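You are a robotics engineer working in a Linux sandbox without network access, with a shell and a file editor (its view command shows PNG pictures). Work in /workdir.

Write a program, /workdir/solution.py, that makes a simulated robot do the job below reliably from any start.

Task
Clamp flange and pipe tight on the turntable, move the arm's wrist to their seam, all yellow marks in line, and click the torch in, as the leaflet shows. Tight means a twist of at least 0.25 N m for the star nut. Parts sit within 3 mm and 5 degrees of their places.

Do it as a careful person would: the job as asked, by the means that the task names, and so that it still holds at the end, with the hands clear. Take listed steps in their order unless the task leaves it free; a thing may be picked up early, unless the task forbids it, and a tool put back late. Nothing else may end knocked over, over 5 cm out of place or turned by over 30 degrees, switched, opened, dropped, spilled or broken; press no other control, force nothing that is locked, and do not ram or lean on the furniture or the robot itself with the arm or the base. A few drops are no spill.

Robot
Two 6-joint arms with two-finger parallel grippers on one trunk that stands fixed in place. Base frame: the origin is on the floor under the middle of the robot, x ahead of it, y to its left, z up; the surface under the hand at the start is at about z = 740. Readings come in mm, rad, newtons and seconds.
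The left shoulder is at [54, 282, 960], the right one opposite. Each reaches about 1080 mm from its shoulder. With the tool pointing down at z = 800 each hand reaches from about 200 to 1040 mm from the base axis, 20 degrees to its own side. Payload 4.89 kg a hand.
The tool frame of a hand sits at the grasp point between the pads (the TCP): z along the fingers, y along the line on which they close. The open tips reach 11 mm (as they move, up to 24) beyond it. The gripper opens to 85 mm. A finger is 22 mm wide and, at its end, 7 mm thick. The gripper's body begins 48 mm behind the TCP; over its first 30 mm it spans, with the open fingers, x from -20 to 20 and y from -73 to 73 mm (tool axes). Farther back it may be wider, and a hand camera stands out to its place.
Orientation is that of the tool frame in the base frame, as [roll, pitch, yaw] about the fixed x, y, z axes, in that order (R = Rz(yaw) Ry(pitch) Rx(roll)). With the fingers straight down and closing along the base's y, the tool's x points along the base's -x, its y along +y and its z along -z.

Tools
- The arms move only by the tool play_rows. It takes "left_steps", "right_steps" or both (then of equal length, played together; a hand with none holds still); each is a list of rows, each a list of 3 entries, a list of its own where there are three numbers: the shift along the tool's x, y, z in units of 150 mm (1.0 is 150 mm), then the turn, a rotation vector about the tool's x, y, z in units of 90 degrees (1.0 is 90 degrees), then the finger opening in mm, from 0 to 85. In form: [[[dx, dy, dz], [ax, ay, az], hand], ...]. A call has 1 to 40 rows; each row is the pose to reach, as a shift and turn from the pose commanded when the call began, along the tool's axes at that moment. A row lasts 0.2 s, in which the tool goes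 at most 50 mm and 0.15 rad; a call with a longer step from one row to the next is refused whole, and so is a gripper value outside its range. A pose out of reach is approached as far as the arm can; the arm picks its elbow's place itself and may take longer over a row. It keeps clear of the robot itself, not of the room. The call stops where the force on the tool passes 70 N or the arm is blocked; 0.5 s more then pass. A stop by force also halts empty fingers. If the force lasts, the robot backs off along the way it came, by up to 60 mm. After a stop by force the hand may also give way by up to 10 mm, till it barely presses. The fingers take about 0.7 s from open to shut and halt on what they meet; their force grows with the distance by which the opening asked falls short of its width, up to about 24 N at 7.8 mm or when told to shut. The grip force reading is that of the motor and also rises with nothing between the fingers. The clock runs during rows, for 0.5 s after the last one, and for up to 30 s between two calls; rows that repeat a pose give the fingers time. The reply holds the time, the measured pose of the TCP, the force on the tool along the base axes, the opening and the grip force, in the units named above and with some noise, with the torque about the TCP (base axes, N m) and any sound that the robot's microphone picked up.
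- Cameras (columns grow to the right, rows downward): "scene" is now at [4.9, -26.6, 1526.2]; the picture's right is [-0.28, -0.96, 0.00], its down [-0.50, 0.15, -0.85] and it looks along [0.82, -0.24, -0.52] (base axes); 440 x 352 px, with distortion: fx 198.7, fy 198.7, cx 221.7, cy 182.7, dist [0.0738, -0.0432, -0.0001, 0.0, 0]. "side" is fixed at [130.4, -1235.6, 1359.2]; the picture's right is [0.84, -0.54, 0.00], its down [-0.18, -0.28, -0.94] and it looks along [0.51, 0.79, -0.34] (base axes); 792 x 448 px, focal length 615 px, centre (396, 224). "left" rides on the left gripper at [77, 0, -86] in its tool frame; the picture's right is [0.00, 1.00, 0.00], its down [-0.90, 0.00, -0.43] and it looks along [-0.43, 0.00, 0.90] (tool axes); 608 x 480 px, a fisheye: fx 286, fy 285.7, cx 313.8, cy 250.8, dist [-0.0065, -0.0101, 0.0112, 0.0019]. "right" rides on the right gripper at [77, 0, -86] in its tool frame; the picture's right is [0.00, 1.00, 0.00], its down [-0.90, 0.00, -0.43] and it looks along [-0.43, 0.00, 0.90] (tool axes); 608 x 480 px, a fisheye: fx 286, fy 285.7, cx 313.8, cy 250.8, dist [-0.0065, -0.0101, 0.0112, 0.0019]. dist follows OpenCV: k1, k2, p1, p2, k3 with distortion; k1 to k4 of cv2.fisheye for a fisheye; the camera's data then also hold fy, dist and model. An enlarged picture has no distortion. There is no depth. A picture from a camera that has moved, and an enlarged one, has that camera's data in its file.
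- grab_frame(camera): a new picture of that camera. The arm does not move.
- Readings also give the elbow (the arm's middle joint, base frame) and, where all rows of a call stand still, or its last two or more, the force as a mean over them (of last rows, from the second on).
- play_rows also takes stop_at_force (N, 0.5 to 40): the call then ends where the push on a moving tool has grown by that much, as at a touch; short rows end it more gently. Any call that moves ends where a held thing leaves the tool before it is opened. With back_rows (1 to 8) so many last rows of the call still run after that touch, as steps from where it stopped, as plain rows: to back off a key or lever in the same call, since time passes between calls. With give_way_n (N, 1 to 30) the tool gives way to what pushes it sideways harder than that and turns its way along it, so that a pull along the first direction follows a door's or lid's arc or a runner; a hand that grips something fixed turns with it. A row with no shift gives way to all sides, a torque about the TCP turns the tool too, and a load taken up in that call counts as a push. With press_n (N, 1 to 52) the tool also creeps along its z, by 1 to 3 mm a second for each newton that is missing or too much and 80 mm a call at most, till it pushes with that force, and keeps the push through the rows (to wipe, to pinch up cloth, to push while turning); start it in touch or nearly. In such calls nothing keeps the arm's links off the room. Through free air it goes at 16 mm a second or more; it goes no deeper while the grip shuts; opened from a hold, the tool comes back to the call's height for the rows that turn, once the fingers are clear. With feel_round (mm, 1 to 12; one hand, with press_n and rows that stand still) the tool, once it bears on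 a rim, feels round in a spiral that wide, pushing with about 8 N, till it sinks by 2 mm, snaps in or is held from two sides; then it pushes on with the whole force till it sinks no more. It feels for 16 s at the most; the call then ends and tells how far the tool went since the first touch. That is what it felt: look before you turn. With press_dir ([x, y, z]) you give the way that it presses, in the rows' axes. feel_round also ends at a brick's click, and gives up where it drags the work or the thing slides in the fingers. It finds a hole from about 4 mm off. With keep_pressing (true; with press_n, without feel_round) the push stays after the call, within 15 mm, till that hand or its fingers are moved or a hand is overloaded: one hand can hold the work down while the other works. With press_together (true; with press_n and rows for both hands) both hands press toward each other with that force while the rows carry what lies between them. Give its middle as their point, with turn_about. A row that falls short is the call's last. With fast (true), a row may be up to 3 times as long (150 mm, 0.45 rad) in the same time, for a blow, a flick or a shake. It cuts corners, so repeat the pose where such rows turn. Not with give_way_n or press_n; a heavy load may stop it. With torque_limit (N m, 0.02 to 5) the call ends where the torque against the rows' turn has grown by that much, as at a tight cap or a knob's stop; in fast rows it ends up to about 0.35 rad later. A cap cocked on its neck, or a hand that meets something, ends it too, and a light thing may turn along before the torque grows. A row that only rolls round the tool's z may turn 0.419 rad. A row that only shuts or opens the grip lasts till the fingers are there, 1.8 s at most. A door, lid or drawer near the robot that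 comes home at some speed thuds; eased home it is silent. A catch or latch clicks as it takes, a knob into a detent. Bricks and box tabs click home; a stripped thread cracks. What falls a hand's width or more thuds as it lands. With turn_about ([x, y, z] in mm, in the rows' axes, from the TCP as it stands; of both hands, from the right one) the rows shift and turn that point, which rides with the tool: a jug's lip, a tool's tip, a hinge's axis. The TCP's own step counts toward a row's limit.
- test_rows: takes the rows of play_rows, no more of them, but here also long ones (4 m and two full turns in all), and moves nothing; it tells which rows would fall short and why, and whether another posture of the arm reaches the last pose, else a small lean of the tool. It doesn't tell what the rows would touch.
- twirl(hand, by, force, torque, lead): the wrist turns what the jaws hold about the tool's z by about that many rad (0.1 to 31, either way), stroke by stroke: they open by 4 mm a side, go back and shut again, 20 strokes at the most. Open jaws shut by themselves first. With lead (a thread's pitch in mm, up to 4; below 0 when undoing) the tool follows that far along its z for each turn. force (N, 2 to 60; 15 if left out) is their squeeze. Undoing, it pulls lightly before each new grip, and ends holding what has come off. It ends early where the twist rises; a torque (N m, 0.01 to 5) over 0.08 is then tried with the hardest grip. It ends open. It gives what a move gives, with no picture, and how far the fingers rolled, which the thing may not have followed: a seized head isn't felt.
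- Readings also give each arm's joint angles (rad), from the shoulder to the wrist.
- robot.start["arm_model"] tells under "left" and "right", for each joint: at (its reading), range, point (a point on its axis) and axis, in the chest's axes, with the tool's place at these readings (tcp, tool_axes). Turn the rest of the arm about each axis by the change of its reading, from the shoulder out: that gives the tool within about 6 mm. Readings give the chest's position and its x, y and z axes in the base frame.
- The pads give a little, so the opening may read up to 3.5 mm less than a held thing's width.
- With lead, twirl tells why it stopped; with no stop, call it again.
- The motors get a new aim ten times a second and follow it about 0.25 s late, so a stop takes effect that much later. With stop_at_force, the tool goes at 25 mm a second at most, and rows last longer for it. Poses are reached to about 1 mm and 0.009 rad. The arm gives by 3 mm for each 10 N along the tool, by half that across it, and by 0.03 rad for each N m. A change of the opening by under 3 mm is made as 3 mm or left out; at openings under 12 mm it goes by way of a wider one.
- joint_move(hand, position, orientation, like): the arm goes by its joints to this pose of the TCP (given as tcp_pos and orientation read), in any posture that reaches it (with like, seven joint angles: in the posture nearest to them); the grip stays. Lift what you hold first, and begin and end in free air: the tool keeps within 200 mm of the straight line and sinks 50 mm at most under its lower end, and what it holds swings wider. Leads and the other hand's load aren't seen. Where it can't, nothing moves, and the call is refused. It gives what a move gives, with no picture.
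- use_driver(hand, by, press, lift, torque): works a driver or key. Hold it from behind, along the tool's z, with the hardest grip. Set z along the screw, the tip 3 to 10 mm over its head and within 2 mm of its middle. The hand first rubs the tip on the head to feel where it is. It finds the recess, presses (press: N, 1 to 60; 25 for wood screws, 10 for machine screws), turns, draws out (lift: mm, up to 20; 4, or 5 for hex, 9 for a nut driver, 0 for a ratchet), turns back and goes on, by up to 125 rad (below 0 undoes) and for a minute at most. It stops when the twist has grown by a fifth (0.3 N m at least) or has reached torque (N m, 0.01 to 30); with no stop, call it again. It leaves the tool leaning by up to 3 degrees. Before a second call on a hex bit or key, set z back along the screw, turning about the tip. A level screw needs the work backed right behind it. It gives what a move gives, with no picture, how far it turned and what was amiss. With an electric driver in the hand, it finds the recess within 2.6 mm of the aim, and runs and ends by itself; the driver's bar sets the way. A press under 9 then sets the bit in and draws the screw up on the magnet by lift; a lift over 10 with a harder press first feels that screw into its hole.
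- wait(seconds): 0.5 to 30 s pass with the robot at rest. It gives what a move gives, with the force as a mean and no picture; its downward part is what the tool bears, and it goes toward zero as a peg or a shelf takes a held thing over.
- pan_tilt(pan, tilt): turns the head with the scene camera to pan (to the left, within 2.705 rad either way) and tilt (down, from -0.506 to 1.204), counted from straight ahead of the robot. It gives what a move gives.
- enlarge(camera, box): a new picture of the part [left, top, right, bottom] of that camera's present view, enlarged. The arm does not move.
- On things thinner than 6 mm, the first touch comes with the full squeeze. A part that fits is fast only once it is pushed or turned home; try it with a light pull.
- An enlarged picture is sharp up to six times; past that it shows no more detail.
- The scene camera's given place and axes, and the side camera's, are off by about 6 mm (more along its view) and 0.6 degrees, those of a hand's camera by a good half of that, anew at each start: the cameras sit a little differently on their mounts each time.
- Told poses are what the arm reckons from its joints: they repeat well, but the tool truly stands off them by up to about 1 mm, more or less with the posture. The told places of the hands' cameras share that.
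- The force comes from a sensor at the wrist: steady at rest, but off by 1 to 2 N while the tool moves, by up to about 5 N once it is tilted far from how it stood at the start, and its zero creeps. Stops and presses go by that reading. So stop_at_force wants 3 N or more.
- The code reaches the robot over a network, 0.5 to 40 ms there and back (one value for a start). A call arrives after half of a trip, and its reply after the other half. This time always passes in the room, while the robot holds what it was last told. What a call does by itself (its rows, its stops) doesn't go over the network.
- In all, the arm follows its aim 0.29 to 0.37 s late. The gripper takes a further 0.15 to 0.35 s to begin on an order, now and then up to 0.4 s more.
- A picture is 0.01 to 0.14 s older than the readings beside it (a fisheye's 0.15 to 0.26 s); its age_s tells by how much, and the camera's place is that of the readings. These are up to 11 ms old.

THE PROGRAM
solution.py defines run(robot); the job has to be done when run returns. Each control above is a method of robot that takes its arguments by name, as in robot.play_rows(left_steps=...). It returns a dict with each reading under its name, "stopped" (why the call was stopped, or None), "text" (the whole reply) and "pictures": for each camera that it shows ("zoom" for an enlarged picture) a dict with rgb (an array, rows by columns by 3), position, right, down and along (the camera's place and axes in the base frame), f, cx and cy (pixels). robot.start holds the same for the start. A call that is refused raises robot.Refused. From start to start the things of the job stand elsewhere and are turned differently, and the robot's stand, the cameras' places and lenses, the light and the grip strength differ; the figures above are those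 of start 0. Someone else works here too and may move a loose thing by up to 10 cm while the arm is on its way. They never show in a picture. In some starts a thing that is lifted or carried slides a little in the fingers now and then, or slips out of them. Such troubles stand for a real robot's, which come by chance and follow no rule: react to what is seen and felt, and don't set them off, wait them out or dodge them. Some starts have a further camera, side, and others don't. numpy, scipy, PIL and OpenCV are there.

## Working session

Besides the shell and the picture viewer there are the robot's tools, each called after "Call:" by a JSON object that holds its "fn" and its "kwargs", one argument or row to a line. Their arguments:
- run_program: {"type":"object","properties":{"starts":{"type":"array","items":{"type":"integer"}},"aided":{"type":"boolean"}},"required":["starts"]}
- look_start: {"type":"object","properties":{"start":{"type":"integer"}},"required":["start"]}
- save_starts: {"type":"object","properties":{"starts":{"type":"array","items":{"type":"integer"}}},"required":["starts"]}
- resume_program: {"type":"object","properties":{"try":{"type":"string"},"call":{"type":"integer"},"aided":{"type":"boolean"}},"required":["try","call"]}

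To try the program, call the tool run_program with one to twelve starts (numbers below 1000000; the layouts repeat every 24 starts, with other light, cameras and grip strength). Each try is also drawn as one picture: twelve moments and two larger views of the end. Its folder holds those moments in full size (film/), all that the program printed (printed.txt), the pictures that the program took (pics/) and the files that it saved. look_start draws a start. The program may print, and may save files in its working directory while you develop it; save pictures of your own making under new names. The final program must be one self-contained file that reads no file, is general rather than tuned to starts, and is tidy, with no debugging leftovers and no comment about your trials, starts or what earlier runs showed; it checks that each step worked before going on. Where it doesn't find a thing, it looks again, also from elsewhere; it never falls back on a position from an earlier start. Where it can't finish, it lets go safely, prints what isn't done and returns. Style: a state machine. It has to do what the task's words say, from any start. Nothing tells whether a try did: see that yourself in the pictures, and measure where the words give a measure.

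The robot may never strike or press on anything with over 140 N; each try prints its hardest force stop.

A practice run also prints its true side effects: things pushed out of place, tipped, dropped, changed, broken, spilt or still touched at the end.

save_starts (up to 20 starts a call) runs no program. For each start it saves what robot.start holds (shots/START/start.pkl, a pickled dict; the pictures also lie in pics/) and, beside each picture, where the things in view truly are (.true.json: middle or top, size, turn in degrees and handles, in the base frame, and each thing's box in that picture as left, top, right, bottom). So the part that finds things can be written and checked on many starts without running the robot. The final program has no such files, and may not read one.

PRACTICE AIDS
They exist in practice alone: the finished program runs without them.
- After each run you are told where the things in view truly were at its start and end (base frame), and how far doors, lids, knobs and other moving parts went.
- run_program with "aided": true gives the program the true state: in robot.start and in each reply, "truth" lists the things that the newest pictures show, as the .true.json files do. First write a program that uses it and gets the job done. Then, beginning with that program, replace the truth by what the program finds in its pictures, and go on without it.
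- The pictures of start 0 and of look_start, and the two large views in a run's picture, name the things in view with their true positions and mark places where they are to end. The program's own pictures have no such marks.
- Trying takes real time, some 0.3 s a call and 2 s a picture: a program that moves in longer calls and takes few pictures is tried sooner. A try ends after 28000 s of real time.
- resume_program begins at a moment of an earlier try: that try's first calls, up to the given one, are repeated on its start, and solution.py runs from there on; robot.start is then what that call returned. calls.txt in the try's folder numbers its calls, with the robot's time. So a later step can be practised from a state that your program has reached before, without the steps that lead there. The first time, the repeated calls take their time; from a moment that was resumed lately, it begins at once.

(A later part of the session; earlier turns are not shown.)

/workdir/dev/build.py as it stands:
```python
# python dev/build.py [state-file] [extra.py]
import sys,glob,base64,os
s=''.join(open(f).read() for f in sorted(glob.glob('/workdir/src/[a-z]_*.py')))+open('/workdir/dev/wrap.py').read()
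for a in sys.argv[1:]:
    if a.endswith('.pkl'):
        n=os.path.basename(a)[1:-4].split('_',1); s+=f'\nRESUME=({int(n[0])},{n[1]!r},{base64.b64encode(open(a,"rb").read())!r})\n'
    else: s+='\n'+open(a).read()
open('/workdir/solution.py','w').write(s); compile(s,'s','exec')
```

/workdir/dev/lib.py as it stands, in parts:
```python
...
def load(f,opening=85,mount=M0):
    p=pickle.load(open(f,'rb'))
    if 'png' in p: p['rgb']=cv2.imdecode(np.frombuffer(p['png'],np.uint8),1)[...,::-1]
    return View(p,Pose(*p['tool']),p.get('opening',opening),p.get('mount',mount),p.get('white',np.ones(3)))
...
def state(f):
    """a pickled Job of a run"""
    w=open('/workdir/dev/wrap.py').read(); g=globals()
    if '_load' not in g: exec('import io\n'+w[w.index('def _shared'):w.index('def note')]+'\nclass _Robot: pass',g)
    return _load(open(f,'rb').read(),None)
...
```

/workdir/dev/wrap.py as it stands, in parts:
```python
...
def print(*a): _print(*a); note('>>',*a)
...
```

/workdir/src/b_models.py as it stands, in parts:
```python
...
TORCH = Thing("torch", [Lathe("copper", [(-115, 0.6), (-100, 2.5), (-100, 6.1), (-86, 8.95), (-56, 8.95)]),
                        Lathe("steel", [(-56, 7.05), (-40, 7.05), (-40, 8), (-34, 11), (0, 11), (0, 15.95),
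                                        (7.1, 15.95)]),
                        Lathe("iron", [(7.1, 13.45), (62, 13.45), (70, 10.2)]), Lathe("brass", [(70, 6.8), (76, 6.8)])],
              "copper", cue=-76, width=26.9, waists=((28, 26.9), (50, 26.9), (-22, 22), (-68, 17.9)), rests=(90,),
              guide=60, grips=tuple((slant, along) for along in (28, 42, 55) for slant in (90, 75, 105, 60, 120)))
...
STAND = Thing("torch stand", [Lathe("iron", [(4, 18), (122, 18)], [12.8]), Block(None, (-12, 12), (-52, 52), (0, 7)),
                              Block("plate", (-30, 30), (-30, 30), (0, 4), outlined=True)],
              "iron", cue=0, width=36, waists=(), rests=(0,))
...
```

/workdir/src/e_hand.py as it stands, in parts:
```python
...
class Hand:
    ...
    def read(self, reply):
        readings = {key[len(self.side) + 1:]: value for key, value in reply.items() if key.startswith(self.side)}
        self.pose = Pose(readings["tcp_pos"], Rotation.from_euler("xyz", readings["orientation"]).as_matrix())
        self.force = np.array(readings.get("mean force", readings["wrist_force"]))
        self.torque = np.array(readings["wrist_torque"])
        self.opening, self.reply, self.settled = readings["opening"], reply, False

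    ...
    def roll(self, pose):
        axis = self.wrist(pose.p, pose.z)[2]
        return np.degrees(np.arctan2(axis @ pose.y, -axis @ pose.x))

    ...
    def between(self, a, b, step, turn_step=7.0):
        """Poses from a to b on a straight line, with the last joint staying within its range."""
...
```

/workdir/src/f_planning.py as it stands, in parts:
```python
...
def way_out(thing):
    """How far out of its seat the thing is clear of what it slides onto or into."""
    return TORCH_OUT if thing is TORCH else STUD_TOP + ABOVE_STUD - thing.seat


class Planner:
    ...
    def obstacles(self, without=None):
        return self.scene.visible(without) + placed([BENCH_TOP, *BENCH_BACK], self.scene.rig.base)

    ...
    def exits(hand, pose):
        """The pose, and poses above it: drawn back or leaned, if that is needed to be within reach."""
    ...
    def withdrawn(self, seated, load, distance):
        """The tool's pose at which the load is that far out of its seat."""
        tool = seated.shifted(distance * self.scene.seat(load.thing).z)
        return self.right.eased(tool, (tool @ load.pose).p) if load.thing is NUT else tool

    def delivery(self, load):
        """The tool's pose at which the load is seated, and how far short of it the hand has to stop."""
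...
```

```bash
cd /workdir && python dev/build.py && cat dev/brief.sh dev/gist.sh && ls runs | tail -5
```

```text
# brief.sh run-dir [pattern to start from]
awk -v p="${2:-.}" '$0~p{f=1} f' runs/$1/log.txt | grep -v "view " | sed -E 's/np.float32//g; s/; the commanded.*//; s/ T \[[^]]*\]//; s/stopped in row ([0-9]+) \([a-z]+ hand\):/STOP\1/; s/the force on the tool changed by as much as was asked//' | cut -c1-170
# gist.sh run [from-pattern]: states, sightings and mishaps only
awk -v p="${2:-DROP}" '$0~p{f=1} f' runs/$1/log.txt | grep -E "^(==|!!|DROP|identify|at seat|load|thread|insert|>>|Trace|  File|[A-Za-z]*Error)|heard|stopped" | grep -v "== next_step" | sed -E 's/np.float32//g; s/; the commanded.*//; s/ T \[[^]]*\]//; s/stopped in row ([0-9]+) \([a-z]+ hand\):/STOP\1/; s/the force on the tool changed by as much as was asked//' | cut -c1-${3:-150}
019_start3
019_start4
019_start5
019_start6
019_start8
```

Call:
{"fn": "run_program", "kwargs": {
  "starts": [20,21,22,23,56,41,42,43,25,26,29,30]
}}

```text
start 20: the program ran to its end; ended at 624 s after 250 calls; force stops 0; side effects: none; picture: runs/020_start20/film.png
truly, at the start (base frame, mm): copper mandrel middle [756.0, 190.0, 758.0], turned 154.0 degrees; steel flange middle [964.0, 18.0, 746.0], turned -50.0 degrees; pipe stub middle [779.0, 17.0, 765.0], turned -178.0 degrees; brass clamp washer middle [963.0, 176.0, 745.0], turned -104.0 degrees; star nut middle [848.0, 7.0, 755.0], turned 176.0 degrees; teaching torch middle [929.0, -462.0, 758.0], turned -21.0 degrees; forearm middle [788.0, -352.0, 910.0], turned to 45.0 degrees (shut 15.0, open 120.0); wrist middle [743.0, -412.0, 901.0], turned to 0.0 degrees (shut 0.0, open 60.0); upper arm middle [856.0, -340.0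, 945.0], turned to 90.0 degrees (shut -15.0, open 105.0)
truly, at the end (base frame, mm): copper mandrel middle [820.0, -130.0, 825.0], turned 139.0 degrees; steel flange middle [820.0, -130.0, 821.0], turned -25.0 degrees; pipe stub middle [820.0, -129.0, 852.0], turned 177.0 degrees; brass clamp washer middle [820.0, -130.0, 882.0], turned -137.0 degrees; star nut middle [820.0, -130.0, 902.0], turned 144.0 degrees; teaching torch middle [820.0, -218.0, 897.0], turned -68.0 degrees
truly, parts that move: forearm turns from 15 (shut) to 120 (open) degrees: 45 at the start, 44.6 to 90.6 on the way, 90.3 at the end; wrist turns from 0 (shut) to 60 (open) degrees: 0 at the start, 0 to 45.7 on the way, 45.4 at the end; upper arm turns from -15 (shut) to 105 (open) degrees: 90 at the start, -0.4 to 90.1 on the way, -0 at the end
end: attempts {'flange': 2, 'washer': 2, 'torch': 5}

start 21: the program ran to its end; ended at 579 s after 227 calls; force stops 0; side effects: none; picture: runs/020_start21/film.png
truly, at the start (base frame, mm): copper mandrel middle [762.0, 76.0, 758.0], turned -133.0 degrees; steel flange middle [736.0, 211.0, 746.0], turned -66.0 degrees; pipe stub middle [896.0, -46.0, 765.0], turned -18.0 degrees; brass clamp washer middle [722.0, -127.0, 745.0], turned 5.0 degrees; star nut middle [974.0, 19.0, 755.0], turned -17.0 degrees; teaching torch middle [762.0, -561.0, 756.0], turned -122.0 degrees; forearm middle [788.0, -402.0, 910.0], turned to 45.0 degrees (shut 15.0, open 120.0); wrist middle [743.0, -462.0, 901.0], turned to 0.0 degrees (shut 0.0, open 60.0); upper arm middle [856.0, -390.0, 945.0], turned to 90.0 degrees (shut -15.0, open 105.0)
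truly, at the end (base frame, mm): copper mandrel middle [820.0, -181.0, 825.0], turned -156.0 degrees; steel flange middle [820.0, -181.0, 821.0], turned -88.0 degrees; pipe stub middle [820.0, -181.0, 852.0], turned -23.0 degrees; brass clamp washer middle [820.0, -181.0, 882.0], turned -1.0 degrees; star nut middle [820.0, -180.0, 902.0], turned -87.0 degrees; teaching torch middle [820.0, -267.0, 897.0], turned 87.0 degrees; wrist middle [829.0, -278.0, 893.0], turned to 45.4 degrees (shut 0.0, open 60.0)
truly, parts that move: forearm turns from 15 (shut) to 120 (open) degrees: 45 at the start, 44.2 to 90.3 on the way, 90.1 at the end; wrist turns from 0 (shut) to 60 (open) degrees: 0 at the start, 0 to 45.9 on the way, 45.4 at the end; upper arm turns from -15 (shut) to 105 (open) degrees: 90 at the start, -0.4 to 90.2 on the way, -0.2 at the end
end: attempts {'star nut': 4, 'torch': 2}

start 22: the program ran to its end; ended at 563 s after 226 calls; force stops 0; side effects: none; picture: runs/020_start22/film.png
truly, at the start (base frame, mm): copper mandrel middle [670.0, -58.0, 758.0], turned 59.0 degrees; steel flange middle [663.0, 79.0, 746.0], turned 112.0 degrees; pipe stub middle [713.0, 232.0, 765.0], turned 146.0 degrees; brass clamp washer middle [804.0, 71.0, 745.0], turned 162.0 degrees; star nut middle [780.0, 226.0, 755.0], turned 71.0 degrees; teaching torch middle [761.0, -454.0, 756.0], turned -151.0 degrees; forearm middle [788.0, -352.0, 910.0], turned to 45.0 degrees (shut 15.0, open 120.0); wrist middle [743.0, -412.0, 901.0], turned to 0.0 degrees (shut 0.0, open 60.0); upper arm middle [856.0, -340.0, 945.0], turned to 90.0 degrees (shut -15.0, open 105.0)
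truly, at the end (base frame, mm): copper mandrel middle [820.0, -130.0, 825.0], turned 56.0 degrees; steel flange middle [821.0, -130.0, 821.0], turned 90.0 degrees; pipe stub middle [820.0, -130.0, 852.0], turned 126.0 degrees; brass clamp washer middle [820.0, -130.0, 882.0], turned 157.0 degrees; star nut middle [820.0, -130.0, 902.0], turned 23.0 degrees; teaching torch middle [821.0, -217.0, 897.0], turned 106.0 degrees
truly, parts that move: forearm turns from 15 (shut) to 120 (open) degrees: 45 at the start, 44.7 to 90.4 on the way, 90.3 at the end; wrist turns from 0 (shut) to 60 (open) degrees: 0 at the start, 0 to 45.4 on the way, 45.4 at the end; upper arm turns from -15 (shut) to 105 (open) degrees: 90 at the start, -0.6 to 90.2 on the way, -0.3 at the end
end: attempts {'star nut': 2, 'torch': 4}

start 23: the program ran to its end; ended at 520 s after 201 calls; force stops 0; side effects: none; picture: runs/020_start23/film.png
truly, at the start (base frame, mm): copper mandrel middle [662.0, -44.0, 758.0], turned -78.0 degrees; steel flange middle [743.0, 28.0, 746.0], turned 71.0 degrees; pipe stub middle [817.0, 227.0, 765.0], turned -131.0 degrees; brass clamp washer middle [786.0, 163.0, 745.0], turned 102.0 degrees; star nut middle [651.0, 103.0, 755.0], turned -65.0 degrees; teaching torch middle [927.0, -559.0, 756.0], turned -112.0 degrees; forearm middle [788.0, -352.0, 910.0], turned to 45.0 degrees (shut 15.0, open 120.0); wrist middle [743.0, -412.0, 901.0], turned to 0.0 degrees (shut 0.0, open 60.0); upper arm middle [856.0, -340.0, 945.0], turned to 90.0 degrees (shut -15.0, open 105.0)
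truly, at the end (base frame, mm): copper mandrel middle [820.0, -130.0, 825.0], turned -84.0 degrees; steel flange middle [820.0, -130.0, 821.0], turned 67.0 degrees; pipe stub middle [819.0, -130.0, 852.0], turned -151.0 degrees; brass clamp washer middle [820.0, -130.0, 882.0], turned 82.0 degrees; star nut middle [820.0, -130.0, 902.0], turned -113.0 degrees; teaching torch middle [820.0, -217.0, 897.0], turned 150.0 degrees
truly, parts that move: forearm turns from 15 (shut) to 120 (open) degrees: 45 at the start, 44.7 to 91.3 on the way, 90.3 at the end; wrist turns from 0 (shut) to 60 (open) degrees: 0 at the start, 0 to 45.6 on the way, 45.4 at the end; upper arm turns from -15 (shut) to 105 (open) degrees: 90 at the start, -0.5 to 90.2 on the way, -0.2 at the end
end: attempts {'torch': 2}

start 56: the program ran to its end; ended at 577 s after 241 calls; force stops 0; side effects: none; picture: runs/020_start56/film.png
truly, at the start (base frame, mm): copper mandrel middle [832.0, 105.0, 758.0], turned 34.0 degrees; steel flange middle [836.0, 190.0, 746.0], turned -86.0 degrees; pipe stub middle [925.0, 173.0, 765.0], turned 66.0 degrees; brass clamp washer middle [740.0, -22.0, 745.0], turned -12.0 degrees; star nut middle [965.0, 256.0, 755.0], turned -66.0 degrees; teaching torch middle [857.0, -449.0, 754.0], turned -154.0 degrees; wrist middle [793.0, -312.0, 901.0], turned to 0.0 degrees (shut 0.0, open 60.0); forearm middle [838.0, -252.0, 910.0], turned to 45.0 degrees (shut 15.0, open 120.0); upper arm middle [906.0, -240.0, 945.0], turned to 90.0 degrees (shut -15.0, open 105.0)
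truly, at the end (base frame, mm): copper mandrel middle [870.0, -30.0, 825.0], turned 35.0 degrees; steel flange middle [870.0, -30.0, 821.0], turned -97.0 degrees; pipe stub middle [870.0, -30.0, 852.0], turned 56.0 degrees; brass clamp washer middle [870.0, -30.0, 882.0], turned -7.0 degrees; star nut middle [870.0, -30.0, 902.0], turned -108.0 degrees; teaching torch middle [870.0, -118.0, 897.0], turned -64.0 degrees
truly, parts that move: wrist turns from 0 (shut) to 60 (open) degrees: 0 at the start, 0 to 46.2 on the way, 45.4 at the end; forearm turns from 15 (shut) to 120 (open) degrees: 45 at the start, 44.7 to 90.4 on the way, 90.2 at the end; upper arm turns from -15 (shut) to 105 (open) degrees: 90 at the start, -0.8 to 90.4 on the way, -0.1 at the end
end: attempts {'pipe': 2, 'star nut': 2, 'torch': 4}

start 41: the program ran to its end; ended at 550 s after 215 calls; force stops 0; side effects: none; picture: runs/020_start41/film.png
truly, at the start (base frame, mm): copper mandrel middle [877.0, 28.0, 758.0], turned 98.0 degrees; steel flange middle [816.0, 171.0, 746.0], turned -164.0 degrees; pipe stub middle [668.0, -207.0, 765.0], turned -103.0 degrees; brass clamp washer middle [774.0, 10.0, 745.0], turned -159.0 degrees; star nut middle [924.0, 204.0, 755.0], turned -12.0 degrees; teaching torch middle [945.0, -457.0, 756.0], turned 93.0 degrees; wrist middle [743.0, -412.0, 901.0], turned to 0.0 degrees (shut 0.0, open 60.0); forearm middle [788.0, -352.0, 910.0], turned to 45.0 degrees (shut 15.0, open 120.0); upper arm middle [856.0, -340.0, 945.0], turned to 90.0 degrees (shut -15.0, open 105.0)
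truly, at the end (base frame, mm): copper mandrel middle [820.0, -130.0, 825.0], turned 90.0 degrees; steel flange middle [820.0, -130.0, 821.0], turned 177.0 degrees; pipe stub middle [820.0, -130.0, 852.0], turned -108.0 degrees; brass clamp washer middle [820.0, -130.0, 882.0], turned -164.0 degrees; star nut middle [820.0, -130.0, 902.0], turned -87.0 degrees; teaching torch middle [821.0, -217.0, 897.0], turned -2.0 degrees
truly, parts that move: wrist turns from 0 (shut) to 60 (open) degrees: 0 at the start, 0 to 45.8 on the way, 45.4 at the end; forearm turns from 15 (shut) to 120 (open) degrees: 45 at the start, 44.7 to 91.7 on the way, 90.2 at the end; upper arm turns from -15 (shut) to 105 (open) degrees: 90 at the start, -0.6 to 90.2 on the way, -0.3 at the end
end: attempts {'star nut': 2, 'torch': 2}

start 42: the program ran to its end; ended at 608 s after 245 calls; force stops 0; side effects: none; picture: runs/020_start42/film.png
truly, at the start (base frame, mm): copper mandrel middle [832.0, 162.0, 758.0], turned -70.0 degrees; steel flange middle [896.0, 33.0, 746.0], turned 4.0 degrees; pipe stub middle [707.0, 23.0, 765.0], turned -53.0 degrees; brass clamp washer middle [716.0, -125.0, 745.0], turned 100.0 degrees; star nut middle [921.0, 207.0, 755.0], turned -24.0 degrees; teaching torch middle [810.0, -390.0, 761.0], turned -179.0 degrees; forearm middle [788.0, -352.0, 910.0], turned to 45.0 degrees (shut 15.0, open 120.0); wrist middle [743.0, -412.0, 901.0], turned to 0.0 degrees (shut 0.0, open 60.0); upper arm middle [856.0, -340.0, 945.0], turned to 90.0 degrees (shut -15.0, open 105.0)
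truly, at the end (base frame, mm): copper mandrel middle [820.0, -130.0, 825.0], turned -97.0 degrees; steel flange middle [820.0, -130.0, 821.0], turned -1.0 degrees; pipe stub middle [819.0, -130.0, 852.0], turned -59.0 degrees; brass clamp washer middle [820.0, -130.0, 882.0], turned 94.0 degrees; star nut middle [820.0, -130.0, 902.0], turned -98.0 degrees; teaching torch middle [820.0, -218.0, 897.0], turned 157.0 degrees
truly, parts that move: forearm turns from 15 (shut) to 120 (open) degrees: 45 at the start, 44.4 to 90.4 on the way, 90.3 at the end; wrist turns from 0 (shut) to 60 (open) degrees: 0 at the start, 0 to 45.7 on the way, 45.3 at the end; upper arm turns from -15 (shut) to 105 (open) degrees: 90 at the start, -0.2 to 90.3 on the way, 0 at the end
end: attempts {'star nut': 2, 'torch': 4}

start 43: the program ran to its end; ended at 521 s after 201 calls; force stops 0; side effects: none; picture: runs/020_start43/film.png
truly, at the start (base frame, mm): copper mandrel middle [964.0, -59.0, 758.0], turned -175.0 degrees; steel flange middle [931.0, 96.0, 746.0], turned -135.0 degrees; pipe stub middle [771.0, 150.0, 765.0], turned -25.0 degrees; brass clamp washer middle [678.0, 140.0, 745.0], turned 150.0 degrees; star nut middle [729.0, -186.0, 755.0], turned -149.0 degrees; teaching torch middle [761.0, -549.0, 756.0], turned 70.0 degrees; forearm middle [788.0, -402.0, 910.0], turned to 45.0 degrees (shut 15.0, open 120.0); wrist middle [743.0, -462.0, 901.0], turned to 0.0 degrees (shut 0.0, open 60.0); upper arm middle [856.0, -390.0, 945.0], turned to 90.0 degrees (shut -15.0, open 105.0)
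truly, at the end (base frame, mm): copper mandrel middle [820.0, -180.0, 825.0], turned -133.0 degrees; steel flange middle [820.0, -180.0, 821.0], turned -137.0 degrees; pipe stub middle [819.0, -180.0, 852.0], turned -45.0 degrees; brass clamp washer middle [820.0, -180.0, 882.0], turned 131.0 degrees; star nut middle [820.0, -180.0, 902.0], turned -161.0 degrees; teaching torch middle [821.0, -267.0, 897.0], turned 150.0 degrees; wrist middle [829.0, -278.0, 893.0], turned to 45.4 degrees (shut 0.0, open 60.0)
truly, parts that move: forearm turns from 15 (shut) to 120 (open) degrees: 45 at the start, 44.5 to 90.3 on the way, 90.3 at the end; wrist turns from 0 (shut) to 60 (open) degrees: 0 at the start, 0 to 45.6 on the way, 45.4 at the end; upper arm turns from -15 (shut) to 105 (open) degrees: 90 at the start, -0.6 to 90.4 on the way, -0.3 at the end
end: attempts {'torch': 2}

start 25: the program ran to its end; ended at 553 s after 216 calls; force stops 0; side effects: none; picture: runs/020_start25/film.png
truly, at the start (base frame, mm): copper mandrel middle [844.0, 55.0, 758.0], turned 43.0 degrees; steel flange middle [728.0, 75.0, 746.0], turned 124.0 degrees; pipe stub middle [939.0, 47.0, 765.0], turned 107.0 degrees; brass clamp washer middle [722.0, 191.0, 745.0], turned 83.0 degrees; star nut middle [872.0, 166.0, 755.0], turned -170.0 degrees; teaching torch middle [908.0, -583.0, 756.0], turned -143.0 degrees; wrist middle [743.0, -412.0, 901.0], turned to 0.0 degrees (shut 0.0, open 60.0); forearm middle [788.0, -352.0, 910.0], turned to 45.0 degrees (shut 15.0, open 120.0); upper arm middle [856.0, -340.0, 945.0], turned to 90.0 degrees (shut -15.0, open 105.0)
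truly, at the end (base frame, mm): copper mandrel middle [820.0, -130.0, 825.0], turned 38.0 degrees; steel flange middle [820.0, -130.0, 821.0], turned 105.0 degrees; pipe stub middle [820.0, -130.0, 852.0], turned 57.0 degrees; brass clamp washer middle [820.0, -130.0, 882.0], turned 63.0 degrees; star nut middle [820.0, -130.0, 902.0], turned 136.0 degrees; teaching torch middle [820.0, -217.0, 897.0], turned 143.0 degrees
truly, parts that move: wrist turns from 0 (shut) to 60 (open) degrees: 0 at the start, 0 to 45.5 on the way, 45.4 at the end; forearm turns from 15 (shut) to 120 (open) degrees: 45 at the start, 44.7 to 91 on the way, 90.3 at the end; upper arm turns from -15 (shut) to 105 (open) degrees: 90 at the start, -0.5 to 90.1 on the way, -0.2 at the end
end: attempts {'star nut': 2, 'torch': 2}

start 26: the program ran to its end; ended at 538 s after 216 calls; force stops 0; side effects: none; picture: runs/020_start26/film.png
truly, at the start (base frame, mm): copper mandrel middle [736.0, 141.0, 758.0], turned 162.0 degrees; steel flange middle [679.0, -191.0, 746.0], turned 37.0 degrees; pipe stub middle [907.0, 12.0, 765.0], turned 82.0 degrees; brass clamp washer middle [696.0, -28.0, 745.0], turned -7.0 degrees; star nut middle [750.0, 52.0, 755.0], turned 103.0 degrees; teaching torch middle [822.0, -486.0, 756.0], turned -158.0 degrees; forearm middle [788.0, -352.0, 910.0], turned to 45.0 degrees (shut 15.0, open 120.0); wrist middle [743.0, -412.0, 901.0], turned to 0.0 degrees (shut 0.0, open 60.0); upper arm middle [856.0, -340.0, 945.0], turned to 90.0 degrees (shut -15.0, open 105.0)
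truly, at the end (base frame, mm): copper mandrel middle [820.0, -130.0, 825.0], turned 145.0 degrees; steel flange middle [820.0, -130.0, 821.0], turned 33.0 degrees; pipe stub middle [819.0, -130.0, 852.0], turned 75.0 degrees; brass clamp washer middle [820.0, -130.0, 882.0], turned -12.0 degrees; star nut middle [820.0, -130.0, 902.0], turned 51.0 degrees; teaching torch middle [820.0, -218.0, 897.0], turned 158.0 degrees
truly, parts that move: forearm turns from 15 (shut) to 120 (open) degrees: 45 at the start, 44.7 to 90.3 on the way, 90.3 at the end; wrist turns from 0 (shut) to 60 (open) degrees: 0 at the start, 0 to 45.6 on the way, 45.4 at the end; upper arm turns from -15 (shut) to 105 (open) degrees: 90 at the start, -0.4 to 90.2 on the way, -0.2 at the end
end: attempts {'pipe': 2, 'torch': 2}

start 29: the program ran to its end; ended at 513 s after 205 calls; force stops 0; side effects: none; picture: runs/020_start29/film.png
truly, at the start (base frame, mm): copper mandrel middle [838.0, -33.0, 758.0], turned -101.0 degrees; steel flange middle [783.0, 76.0, 746.0], turned -12.0 degrees; pipe stub middle [701.0, 83.0, 765.0], turned 128.0 degrees; brass clamp washer middle [875.0, 37.0, 745.0], turned -107.0 degrees; star nut middle [731.0, -68.0, 755.0], turned -116.0 degrees; teaching torch middle [903.0, -628.0, 756.0], turned -117.0 degrees; wrist middle [743.0, -462.0, 901.0], turned to 0.0 degrees (shut 0.0, open 60.0); forearm middle [788.0, -402.0, 910.0], turned to 45.0 degrees (shut 15.0, open 120.0); upper arm middle [856.0, -390.0, 945.0], turned to 90.0 degrees (shut -15.0, open 105.0)
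truly, at the end (base frame, mm): copper mandrel middle [820.0, -180.0, 825.0], turned -104.0 degrees; steel flange middle [820.0, -179.0, 821.0], turned -18.0 degrees; pipe stub middle [820.0, -179.0, 852.0], turned 108.0 degrees; brass clamp washer middle [820.0, -180.0, 882.0], turned -112.0 degrees; star nut middle [820.0, -180.0, 902.0], turned -138.0 degrees; teaching torch middle [820.0, -267.0, 897.0], turned 149.0 degrees; wrist middle [829.0, -278.0, 893.0], turned to 45.4 degrees (shut 0.0, open 60.0)
truly, parts that move: wrist turns from 0 (shut) to 60 (open) degrees: 0 at the start, 0 to 45.5 on the way, 45.4 at the end; forearm turns from 15 (shut) to 120 (open) degrees: 45 at the start, 44.5 to 90.4 on the way, 90.3 at the end; upper arm turns from -15 (shut) to 105 (open) degrees: 90 at the start, -0.6 to 90.3 on the way, -0.2 at the end
end: attempts {'torch': 2}

start 30: the program ran to its end; ended at 562 s after 227 calls; force stops 0; side effects: none; picture: runs/020_start30/film.png
truly, at the start (base frame, mm): copper mandrel middle [855.0, 89.0, 758.0], turned -64.0 degrees; steel flange middle [675.0, -139.0, 746.0], turned -159.0 degrees; pipe stub middle [662.0, 218.0, 765.0], turned -118.0 degrees; brass clamp washer middle [837.0, 190.0, 745.0], turned 149.0 degrees; star nut middle [691.0, 4.0, 755.0], turned 166.0 degrees; teaching torch middle [1042.0, -404.0, 756.0], turned -7.0 degrees; forearm middle [788.0, -302.0, 910.0], turned to 45.0 degrees (shut 15.0, open 120.0); wrist middle [743.0, -362.0, 901.0], turned to 0.0 degrees (shut 0.0, open 60.0); upper arm middle [856.0, -290.0, 945.0], turned to 90.0 degrees (shut -15.0, open 105.0)
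truly, at the end (base frame, mm): copper mandrel middle [820.0, -80.0, 825.0], turned -64.0 degrees; steel flange middle [820.0, -80.0, 821.0], turned -150.0 degrees; pipe stub middle [820.0, -80.0, 852.0], turned -136.0 degrees; brass clamp washer middle [820.0, -80.0, 882.0], turned 138.0 degrees; star nut middle [820.0, -80.0, 902.0], turned 129.0 degrees; teaching torch middle [820.0, -167.0, 897.0], turned 139.0 degrees
truly, parts that move: forearm turns from 15 (shut) to 120 (open) degrees: 45 at the start, 45 to 91.8 on the way, 90.2 at the end; wrist turns from 0 (shut) to 60 (open) degrees: 0 at the start, 0 to 45.5 on the way, 45.4 at the end; upper arm turns from -15 (shut) to 105 (open) degrees: 90 at the start, -0.3 to 90.1 on the way, -0.2 at the end
end: attempts {'pipe': 3, 'torch': 3}
```

```bash
cd /workdir && for d in runs/020_*; do echo "$d: $(grep -E '!!|>>' $d/log.txt | tr '\n' ';') $(grep -E 'stopped' $d/log.txt | grep -iE 'twist|room|stroke' | sed -E 's/.*(stopped)/\1/' | sort -u | cut -c1-220 | tr '\n' ';') snap: $(grep -c snap $d/log.txt)"; done; cat runs/020_start20/film.json 2>/dev/null | head -c 300; ls runs/020_start20 | grep -v pkl
```

```text
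runs/020_start20: !! mishap there is no free way for the right hand;!! mishap the torch slipped out; stopped: the twist at the wrist rose to the torque asked for; snap: 1
runs/020_start21: !! mishap the fingers didn't close on the star nut; stopped: the twist at the wrist rose to the torque asked for; snap: 1
runs/020_start22: !! mishap the torch slipped out; stopped: the twist at the wrist rose to the torque asked for; snap: 1
runs/020_start23:  stopped: the twist at the wrist rose to the torque asked for; snap: 1
runs/020_start25:  stopped: the twist at the wrist rose to the torque asked for; snap: 1
runs/020_start26:  stopped: the twist at the wrist rose to the torque asked for; snap: 1
runs/020_start29:  stopped: the twist at the wrist rose to the torque asked for; snap: 1
runs/020_start30: !! mishap the pipe slipped out; stopped: the twist at the wrist rose to the torque asked for; snap: 1
runs/020_start41:  stopped: the twist at the wrist rose to the torque asked for; snap: 1
runs/020_start42: !! mishap the torch slipped out; stopped: the twist at the wrist rose to the torque asked for; snap: 1
runs/020_start43:  stopped: the twist at the wrist rose to the torque asked for; snap: 1
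runs/020_start56: !! mishap the torch slipped out; stopped: the twist at the wrist rose to the torque asked for; snap: 1
calls.txt
film
film.png
log.txt
pics
printed.txt
solution.py
```

View /workdir/runs/020_start20/film.png

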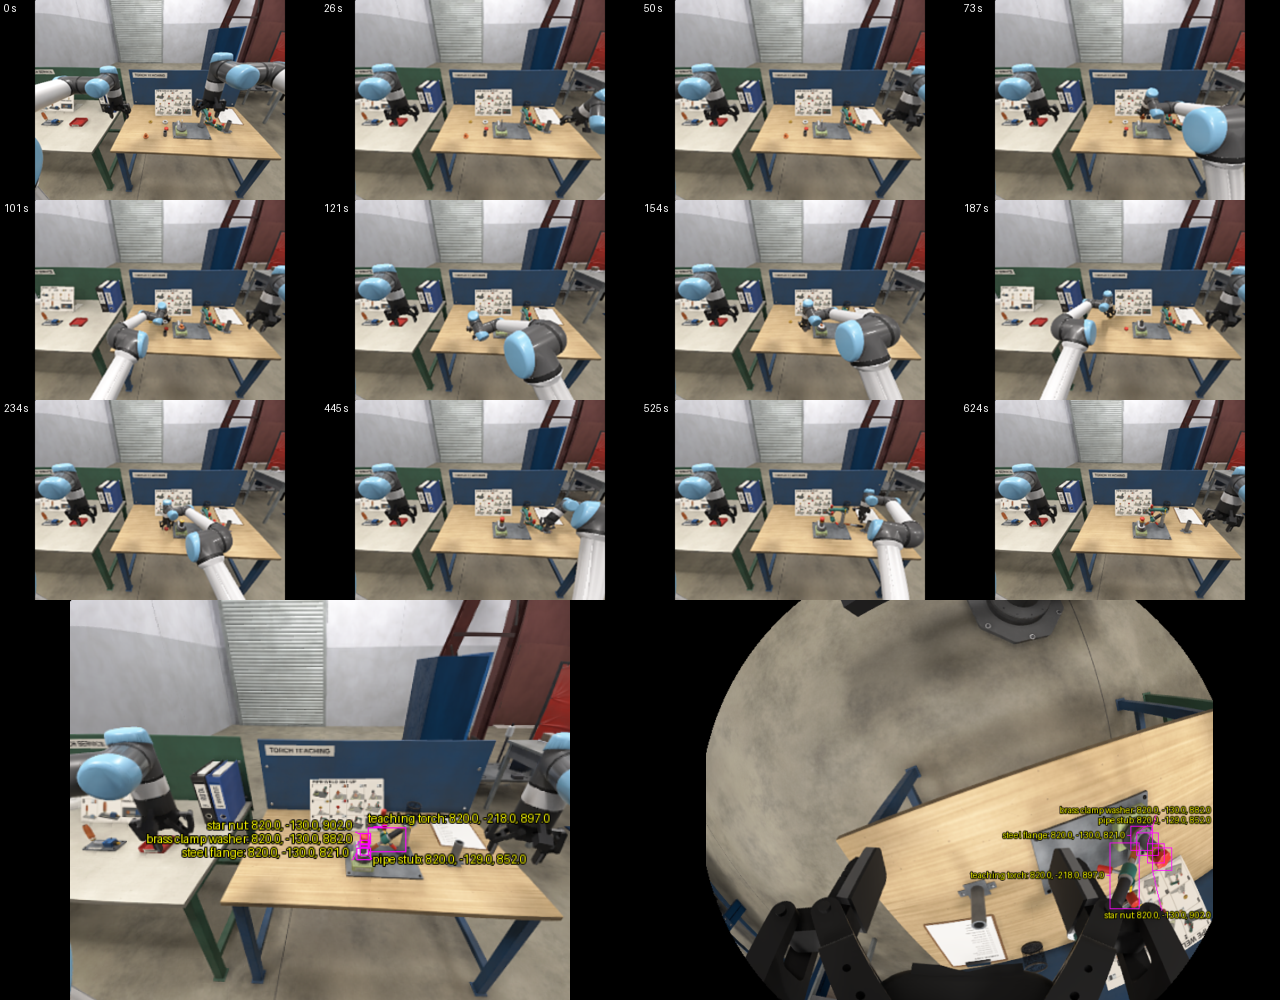

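```bash
cd /workdir && for s in 20 22 42 56 30 21; do echo "=== $s"; grep -v "view " runs/020_start$s/log.txt | grep -B9 -A3 '!! mishap' | sed -E 's/np.float32//g; s/; the commanded.*//; s/ T \[[^]]*\]//' | cut -c1-220; done
```

```text
=== 20
207  532.9 r [ 925.9 -510.8   90.1] z [-0.13, 0.06, -0.99] q6 80 F [-0.4 -0.4  0. ] op 48.8 
208  533.9 r [ 925.9 -510.7   89.9] z [-0.13, 0.07, -0.99] q6 80 F [-0.6 -0.2  0.2] op 48.8 
identify torch [1.39] [ 925.9 -482.3  757. ] [-0.1 -1.  -0.1]
210  536.2 r [ 925.9 -510.7   90. ] z [-0.13, 0.07, -0.99] q6 80 F [-0.4 -0.2  0.2] op 48.8 
== pick torch call 210
211  539.3 r [ 925.5 -510.9   30.1] z [-0.13, 0.07, -0.99] q6 80 F [-0.2  0.3  0.8] op 48.8 
212  541.3 r [ 925.6 -511.    30.3] z [-0.13, 0.07, -0.99] q6 80 F [-0.3  0.2  1. ] op 26.8 
213  542.8 r [ 925.5 -511.1   89.7] z [-0.14, 0.07, -0.99] q6 80 F [-1.5  0.2 -3.2] op 26.8 
== insert torch call 213
!! mishap there is no free way for the right hand
== recover torch call 213
== set_down torch call 213
214  547.3 r [ 777.7 -518.3  169.6] z [-0.03, 0.01, -1.0] q6 120 F [-0.3 -0.1  0.2] op 0.0 heard: thud stopped in row 11 (right hand): the held thing left the tool
!! mishap the torch slipped out
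== recover torch call 214
215  548.8 r [ 777.7 -518.1  170.1] z [-0.03, 0.02, -1.0] q6 120 F [-0.7  0.2  0.3] op 19.9 
216  551.1 r [ 778.6 -518.1  209.7] z [-0.03, 0.02, -1.0] q6 120 F [-1.   0.3 -0.4] op 19.9 
=== 22
== approach torch call 184
185  482.6 r [ 803.3 -429.1   87. ] z [0.0, 0.0, -1.0] q6 -40 F [ 0.4 -0.1 -0.5] op 49.3 
186  483.6 r [ 803.2 -429.3   86.6] z [0.01, 0.0, -1.0] q6 -40 F [ 0.2  0.1 -0.3] op 49.3 
identify torch [1.32] [ 778.8 -444.   755.8] [ 0.9  0.5 -0. ]
188  485.7 r [ 804.2 -430.8   86.9] z [-0.0, -0.01, -1.0] q6 -40 F [ 0.1  0.1 -0.1] op 49.3 
== pick torch call 188
189  488.8 r [ 804.  -431.    27.3] z [-0.0, -0.0, -1.0] q6 -40 F [ 0.7 -0.2 -0.7] op 49.3 
190  491.0 r [ 804.  -431.    27.4] z [-0.0, -0.01, -1.0] q6 -40 F [ 0.8 -0.1 -0.5] op 26.9 
191  492.5 r [ 803.9 -430.8   87.5] z [-0.01, -0.0, -1.0] q6 -40 F [ 0.5  0.1 -0.8] op 0.0 stopped in row 4 (right hand): the held thing left the tool
!! mishap the torch slipped out
== recover torch call 191
192  493.8 r [ 804.  -430.8   87.4] z [-0.01, -0.0, -1.0] q6 -40 F [ 0.6  0.2 -0.8] op 19.9 
193  496.1 r [ 803.9 -430.9  127.5] z [-0.01, -0.0, -1.0] q6 -40 F [ 0.4  0.2 -0.8] op 19.9 
=== 42
197  512.0 r [ 783.9 -430.    87.8] z [0.05, 0.08, -1.0] q6 109 F [-0.4  0.1  0.5] op 49.1 
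identify torch [1.18] [ 799.6 -406.2  762.7] [-0.5 -0.8 -0. ]
199  514.3 r [ 784.4 -429.6   91.6] z [0.03, 0.04, -1.0] q6 110 F [-0.2  0.  -0.3] op 49.1 
== pick torch call 199
200  517.4 r [ 784.6 -429.5   31.9] z [0.03, 0.04, -1.0] q6 110 F [-0.5 -0.4  0.2] op 49.1 
201  518.7 r [ 784.6 -429.6   31.8] z [0.02, 0.04, -1.0] q6 110 F [-0.3 -0.6  0.2] op 26.4 
202  520.2 r [ 784.5 -429.3   91.4] z [0.02, 0.04, -1.0] q6 110 F [-0.3 -0.2 -2.5] op 26.4 
== insert torch call 202
203  522.7 r [ 788.7 -414.1  249.2] z [0.18, -0.05, -0.98] q6 101 F [-0.5 -0.5  0.6] op 0.0 heard: thud stopped in row 9 (right hand): the held thing left the tool
!! mishap the torch slipped out
== recover torch call 203
204  524.2 r [ 788.9 -414.5  248.9] z [0.18, -0.05, -0.98] q6 101 F [-0.5 -0.7  0.2] op 20.0 
205  526.5 r [ 781.8 -412.2  288.3] z [0.18, -0.05, -0.98] q6 101 F [-0.4 -0.2  0.1] op 20.0 
=== 56
== approach torch call 198
199  497.0 r [ 853.2 -443.5   89.4] z [0.23, -0.23, -0.95] q6 35 F [-0.2  1.2  1. ] op 44.5 
200  498.0 r [ 853.1 -443.7   89. ] z [0.23, -0.23, -0.95] q6 35 F [0.8 1.  1.3] op 44.5 
identify torch [1.3] [ 871.1 -463.4  755.2] [ 0.7 -0.7  0.1]
202  501.3 r [ 853.2 -444.7   88. ] z [0.23, -0.23, -0.95] q6 36 F [1.  1.4 0.6] op 44.5 
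== pick torch call 202
203  504.3 r [ 853.2 -445.    28.8] z [0.23, -0.23, -0.95] q6 36 F [0.7 1.2 1.7] op 44.5 
204  506.1 r [ 853.2 -445.    28.7] z [0.23, -0.23, -0.95] q6 36 F [0.5 1.2 1.6] op 21.8 
205  507.5 r [ 853.1 -445.1   88.8] z [0.23, -0.23, -0.95] q6 36 F [0.6 0.6 1.3] op 0.0 stopped in row 4 (right hand): the held thing left the tool
!! mishap the torch slipped out
== recover torch call 205
206  508.9 r [ 853.1 -445.1   88.8] z [0.23, -0.23, -0.95] q6 36 F [0.7 0.6 1.4] op 20.1 
207  511.1 r [ 843.9 -435.9  126.4] z [0.23, -0.23, -0.95] q6 36 F [0.9 1.9 0. ] op 20.1 
=== 30
== approach pipe call 77
 78  110.5 r [660.4 218.2 102.5] z [0.18, 0.1, -0.98] q6 9 F [-0.8 -1.1 -0.8] op 56.1 
 79  111.5 r [660.5 217.8 102.6] z [0.18, 0.1, -0.98] q6 9 F [-0.7 -0.7 -0.9] op 56.1 
identify pipe [1.44, 0.64] [662.6 217.9 740. ] [-0.  0.  1.]
 81  112.6 r [660.8 216.9 102.7] z [0.18, 0.1, -0.98] q6 8 F [-0.7  0.  -0.4] op 56.1 
== pick pipe call 81
 82  115.6 r [660.7 216.4  42.9] z [0.18, 0.1, -0.98] q6 8 F [-0.4 -0.6  0.5] op 56.1 
 83  117.6 r [660.7 216.5  42.9] z [0.18, 0.1, -0.98] q6 8 F [-0.6 -0.7  0.3] op 33.2 
 84  118.8 r [661.  216.6 102.6] z [0.18, 0.1, -0.98] q6 8 F [-0.4 -0.8 -0.5] op 0.0 stopped in row 4 (right hand): the held thing left the tool
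!! mishap the pipe slipped out
== recover pipe call 84
 85  120.0 r [661.1 216.6 102.6] z [0.18, 0.1, -0.98] q6 8 F [-0.3 -0.9 -0.5] op 20.0 
 86  122.2 r [653.9 212.5 142.2] z [0.18, 0.1, -0.98] q6 9 F [-0.1 -0.6  0.3] op 20.0 
=== 21
== next_step washer call 109
== approach star nut call 109
110  163.8 r [969.4  21.1  87.7] z [0.59, -0.18, -0.79] q6 34 F [-1.3  0.9 -0.3] op 62.8 
111  164.8 r [969.5  20.8  87.2] z [0.59, -0.18, -0.79] q6 34 F [-1.4  0.8  0.2] op 62.8 
identify star nut [1.34, 0.83, 0.82, 0.62] [973.2  19.4 740. ] [0. 0. 1.]
113  167.8 r [968.4  20.2  87.4] z [0.59, -0.18, -0.79] q6 34 F [-1.2  0.9  0.5] op 62.8 
== pick star nut call 113
114  170.8 r [968.6  20.1  27.9] z [0.59, -0.18, -0.79] q6 34 F [-1.6  0.9  0.2] op 62.8 
115  172.7 r [968.5  20.2  27.7] z [0.59, -0.18, -0.79] q6 34 F [-1.3  1.   0.3] op 0.0 
!! mishap the fingers didn't close on the star nut
== recover star nut call 115
116  174.0 r [968.5  20.2  27.7] z [0.59, -0.18, -0.79] q6 34 F [-1.3  1.   0.3] op 20.0 
117  176.2 r [944.9  28.   58.7] z [0.59, -0.18, -0.79] q6 35 F [-1.   0.5 -0.2] op 20.0 
```

```bash
cd /workdir && for d in runs/01[678]_* runs/020_*; do m=$(grep -E '!!' $d/log.txt | sed 's/!! mishap//' | tr '\n' ';'); [ -n "$m" ] && echo "$d: $m"; done; sh dev/gist.sh 020_start21 "didn't close" | head -30; sh dev/gist.sh 020_start20 "no free way" | head -40;  sh dev/gist.sh 020_start42 "slipped" | head -40
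```

```text
runs/016_start13:  the mandrel slipped out;
runs/016_start8:  the pipe slipped out; the torch slipped out;
runs/017_start11:  the torch slipped out; the torch slipped out;
runs/017_start15:  the mandrel slipped out; neither hand can take the pipe where it is; neither hand can take the pipe where it is; neither hand can take the pipe where it is; neither hand can take the pipe where it is; neither hand can take the pipe where it is;
runs/017_start16:  the pipe slipped out; the washer slipped out;
runs/018_start15:  the fingers didn't close on the washer;
runs/018_start17:  the fingers didn't close on the flange; the flange slipped out; the star nut slipped out;
runs/018_start27:  the torch slipped out;
runs/018_start32:  the right hand didn't get through: None;
runs/018_start39:  the pipe slipped out;
runs/020_start20:  there is no free way for the right hand; the torch slipped out;
runs/020_start21:  the fingers didn't close on the star nut;
runs/020_start22:  the torch slipped out;
runs/020_start30:  the pipe slipped out;
runs/020_start42:  the torch slipped out;
runs/020_start56:  the torch slipped out;
!! mishap the fingers didn't close on the star nut
== recover star nut call 115
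== find star nut call 117
identify star nut [1.45, 0.88, 0.73, 0.7] [1001.7   80.9  740. ] [0. 0. 1.]
== approach star nut call 121
identify star nut [1.42, 0.8, 0.75, 0.53] [1001.5   78.1  740. ] [0. 0. 1.]
== pick star nut call 126
== set_down star nut call 129
132  207.3 l [809.9  17.7  28.7] z [0.37, -0.21, -0.91] q6 11 F [-0.4 -1.2  1.9] op 38.4 STOP7 
== approach star nut call 134
identify star nut [1.46, 0.74, 0.73, 0.65] [811.8  17.  740. ] [0. 0. 1.]
== pick star nut call 139
== thread star nut call 142
load star nut [1.17, 1.11, 1.16, 0.74, 0.73, 0.76, 0.86] moved [-0.1 -1.7 -0.1] [-0.4  0.5 -0. ] mate [ 1.1 -0.2  0.3]
147  237.4 r [ 818.8 -179.   183.8] z [0.0, -0.01, -1.0] q6 -2 F [1.1 2.3 0.6] op 39.6 STOP4 
thread: above seat 8.8 short 0 side [0.1 0.1]
== tighten star nut call 147
150  415.8 r [ 819.5 -178.8  177.7] z [0.01, -0.01, -1.0] q6 -25 F [ 0.6 -0.2  0.5] op 58.0 fingers rolled: 3.944 strokes: 4 stopped: the twist at the
stopped: the twist at the wrist rose to the torque asked for
== check_seat star nut call 152
at seat star nut 1.42 [0.7 0.3 0.4] [0.019, 0.009, 1.0]
== turn_joint wrist call 154
161  436.3 r [ 759.6 -495.   137.4] z [-0.15, 0.5, -0.85] q6 22 F [4.2 2.7 2.6] op 15.6 heard: click, click
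162  437.8 r [ 756.8 -492.3  131.1] z [-0.22, 0.58, -0.78] q6 20 F [4.9 1.6 2. ] op 15.6 heard: click
== turn_joint forearm call 167
174  463.9 r [ 791.6 -443.2  210.9] z [0.05, 0.49, -0.87] q6 -108 F [-3.4 -2.2 -0.1] op 22.0 heard: click, click
175  465.4 r [ 800.1 -443.   211.1] z [-0.02, 0.5, -0.87] q6 -117 F [-3.  -3.2  0.4] op 22.0 heard: click
== turn_joint upper arm call 180
187  493.7 r [ 902.9 -267.6  250.7] z [0.13, -0.11, -0.99] q6 42 F [-4.9  3.6  0.7] op 22.0 heard: click, click, click, click
188  495.6 r [ 916.7 -266.4  250.9] z [0.12, -0.12, -0.99] q6 49 F [-3.9  4.7  0.6] op 22.0 heard: click
!! mishap there is no free way for the right hand
== recover torch call 213
== set_down torch call 213
214  547.3 r [ 777.7 -518.3  169.6] z [-0.03, 0.01, -1.0] q6 120 F [-0.3 -0.1  0.2] op 0.0 heard: thud STOP11 the held thing left the tool
!! mishap the torch slipped out
== recover torch call 214
== find torch call 216
identify torch stand [1.37] [ 869.9 -560.7  740.1] [ 0. -0.  1.]
identify torch [1.39] [ 814.9 -477.6  756.2] [-0.6 -0.8 -0. ]
== approach torch call 221
identify torch [1.39] [ 814.3 -477.8  756.1] [-0.6 -0.8 -0. ]
== pick torch call 225
== insert torch call 228
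load torch [1.22, 1.2, 1.18, 1.15, 0.81, 0.53, 0.64] moved [ 0.5 -0.9 -0.5] [ 0.  -0.1  0.2] mate [0. 0. 0.]
insert: gap 0.565668993711256
== check_seat torch call 235
at seat torch 1.34 [0.3 0.3 0.8] [-0.002, -0.709, 0.705]
== click_in torch call 238
241  605.1 r [ 815.8 -217.5  212. ] z [-0.0, -0.0, -1.0] q6 -85 F [-0.1  0.5  1. ] op 0.0 STOP12 
244  610.2 r [ 816.1 -217.2  211. ] z [0.01, -0.01, -1.0] q6 -85 F [-3.  2. 31.] op 0.0 heard: snap
== check_seat torch call 245
at seat torch 1.33 [-0.3  0.5  1.3] [-0.0, -0.71, 0.704]
== finish torch call 249
!! mishap the torch slipped out
== recover torch call 203
== find torch call 205
identify torch stand [1.46] [ 869.3 -559.9  740.1] [ 0. -0.  1.]
identify torch [1.38] [ 796.  -408.6  759.8] [-0.5 -0.9 -0.1]
== approach torch call 210
identify torch [1.34] [ 796.1 -409.7  759.4] [-0.5 -0.9 -0.1]
== pick torch call 214
== insert torch call 217
load torch [1.19, 1.17, 1.15, 0.95, 1.13, 0.62, 0.65] moved [ 0.3 -0.1 -0.4] [-0.   0.1  0.3] mate [0. 0. 0.]
222  558.4 r [ 811.4 -315.8  267.1] z [0.76, -0.45, -0.46] q6 58 F [-1.9 -0.1 -1.3] op 26.4 STOP8 
insert: gap 98.56818741820247
load torch [1.22, 1.18, 1.18, 0.87, 1.14, 0.69, 0.63] moved [ 1.5 -0.1  2. ] [ 0.  -2.2 -0.1] mate [0. 0. 0.]
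228  570.6 r [ 810.9 -248.4  199.5] z [0.76, -0.43, -0.48] q6 62 F [-2.1 -1.6  0.4] op 26.4 heard: click
insert: gap 1.2470978994270252
== check_seat torch call 230
at seat torch 1.3 [-0.1  0.6  1. ] [-0.002, -0.705, 0.71]
== click_in torch call 233
236  589.2 r [ 816.4 -219.   212.5] z [-0.0, -0.01, -1.0] q6 -85 F [-0.5 -0.1  1.6] op 0.0 STOP12 
239  594.4 r [ 816.4 -218.3  211.6] z [0.02, -0.01, -1.0] q6 -84 F [-2.1  0.8 30.8] op 0.0 heard: snap
== check_seat torch call 240
at seat torch 1.34 [-0.2  0.6  1.5] [0.0, -0.711, 0.703]
== finish torch call 244
```

```bash
cd /workdir && cat > dev/t41.py <<'EOF'
exec(open('/workdir/dev/lib.py').read())
J=state('runs/020_start20/s213_insert.pkl'); P=J.planner; h=J.right; load=h.load
tool,short=P.delivery(load); goal=P.withdrawn(tool,load,way_out(TORCH))
obs=P.obstacles()
print('start',h.aim.p,h.aim.z,h.roll(h.aim),'goal',goal.p,goal.z,h.roll(goal))
room=lambda p:P.room(h,p,max(h.opening,h.grip),obs,load)
print(room(h.aim),room(goal))
for e in P.exits(h,h.aim): print('up',e.p,e.z,[round(float(room(p)),1) for p in h.between(h.aim,e,15)])
for e in P.exits(h,goal): print('down',e.p,e.z,[round(float(room(p)),1) for p in h.between(goal,e,15)])
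print((h.aim@load.pose).p,(h.aim@load.pose).z, J.scene.loose[STAND].p)
EOF
OMP_NUM_THREADS=1 python dev/t41.py
```

```text
start [ 925.08 -511.13  830.36] [-0.13  0.07 -0.99] 80.19731639223275 goal [ 808.65 -336.27 1030.53] [ 0.77 -0.45 -0.45] 56.05714831965414
13.118176243802012 15.00000000000015
up [ 925.08 -511.13  830.36] [-0.13  0.07 -0.99] [13.1]
up [ 925.08 -511.13  850.  ] [-0.13  0.07 -0.99] [13.1, 13.1]
up [ 925.08 -511.13  910.  ] [-0.08  0.06 -0.99] [13.2, 13.3, 13.4, 13.4, 13.5, 13.6]
up [ 915.13 -510.08  910.  ] [-0.13  0.07 -0.99] [12.2, 11.3, 10.6, 9.8, 9.2, 8.6]
up [ 925.08 -511.13  980.  ] [ 0.02  0.05 -1.  ] [13.3, 13.4, 13.5, 13.7, 13.8, 5.2, -2.0, 10.2, 10.6, 19.1]
up [ 885.3  -506.94  980.  ] [-0.13  0.07 -0.99] [11.2, 9.6, 8.4, 6.4, 7.2, 7.2, -0.3, 1.8, 4.8, 6.8, 17.7]
up [ 925.08 -511.13 1040.  ] [ 0.07  0.05 -1.  ] [13.3, 13.4, 13.5, 13.7, 13.8, 5.1, -2.0, 10.2, 10.6, 19.1, 30.0, 30.0, 30.0, 30.0]
up [ 865.41 -504.85 1040.  ] [-0.13  0.07 -0.99] [11.0, 9.3, 7.5, 5.7, 7.2, 7.2, -2.9, 4.6, 6.0, 10.2, 22.4, 30.0, 30.0, 30.0, 30.0]
up [ 925.08 -511.13 1100.  ] [ 0.18  0.04 -0.98] [13.3, 13.4, 13.6, 13.8, 13.9, 5.1, -1.8, 10.4, 10.8, 19.4, 30.0, 30.0, 30.0, 30.0, 30.0, 30.0, 30.0, 30.0]
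up [ 835.57 -501.71 1100.  ] [-0.13  0.07 -0.99] [10.7, 8.8, 5.7, 4.3, 7.2, 7.1, -3.3, 6.3, 9.3, 15.1, 27.4, 30.0, 30.0, 30.0, 30.0, 30.0, 30.0, 30.0, 30.0]
up [ 925.08 -511.13 1160.  ] [ 0.28  0.02 -0.96] [13.3, 13.5, 13.6, 13.8, 14.0, 5.0, -1.7, 10.5, 11.0, 19.5, 30.0, 30.0, 30.0, 30.0, 30.0, 30.0, 30.0, 30.0, 30.0, 30.0, 30.0, 30.0]
up [ 795.79 -497.52 1160.  ] [-0.13  0.07 -0.99] [10.4, 8.4, 4.1, 1.7, 7.5, 8.7, -1.2, 3.2, 13.1, 17.7, 27.7, 30.0, 30.0, 30.0, 30.0, 30.0, 30.0, 30.0, 30.0, 30.0, 30.0, 30.0, 30.0, 30.0]
down [ 808.65 -336.27 1030.53] [ 0.77 -0.45 -0.45] [15.0]
down [ 808.65 -336.27 1040.  ] [ 0.77 -0.45 -0.45] [21.7]
down [ 808.65 -336.27 1100.  ] [ 0.77 -0.45 -0.45] [24.8, 30.0, 30.0, 30.0, 30.0]
down [ 808.65 -336.27 1160.  ] [ 0.77 -0.45 -0.45] [25.2, 30.0, 30.0, 30.0, 30.0, 30.0, 30.0, 30.0, 30.0]
[ 925.57 -482.52  817.32] [-0.1  -0.99 -0.06] [ 870.06 -560.95  740.06]
```

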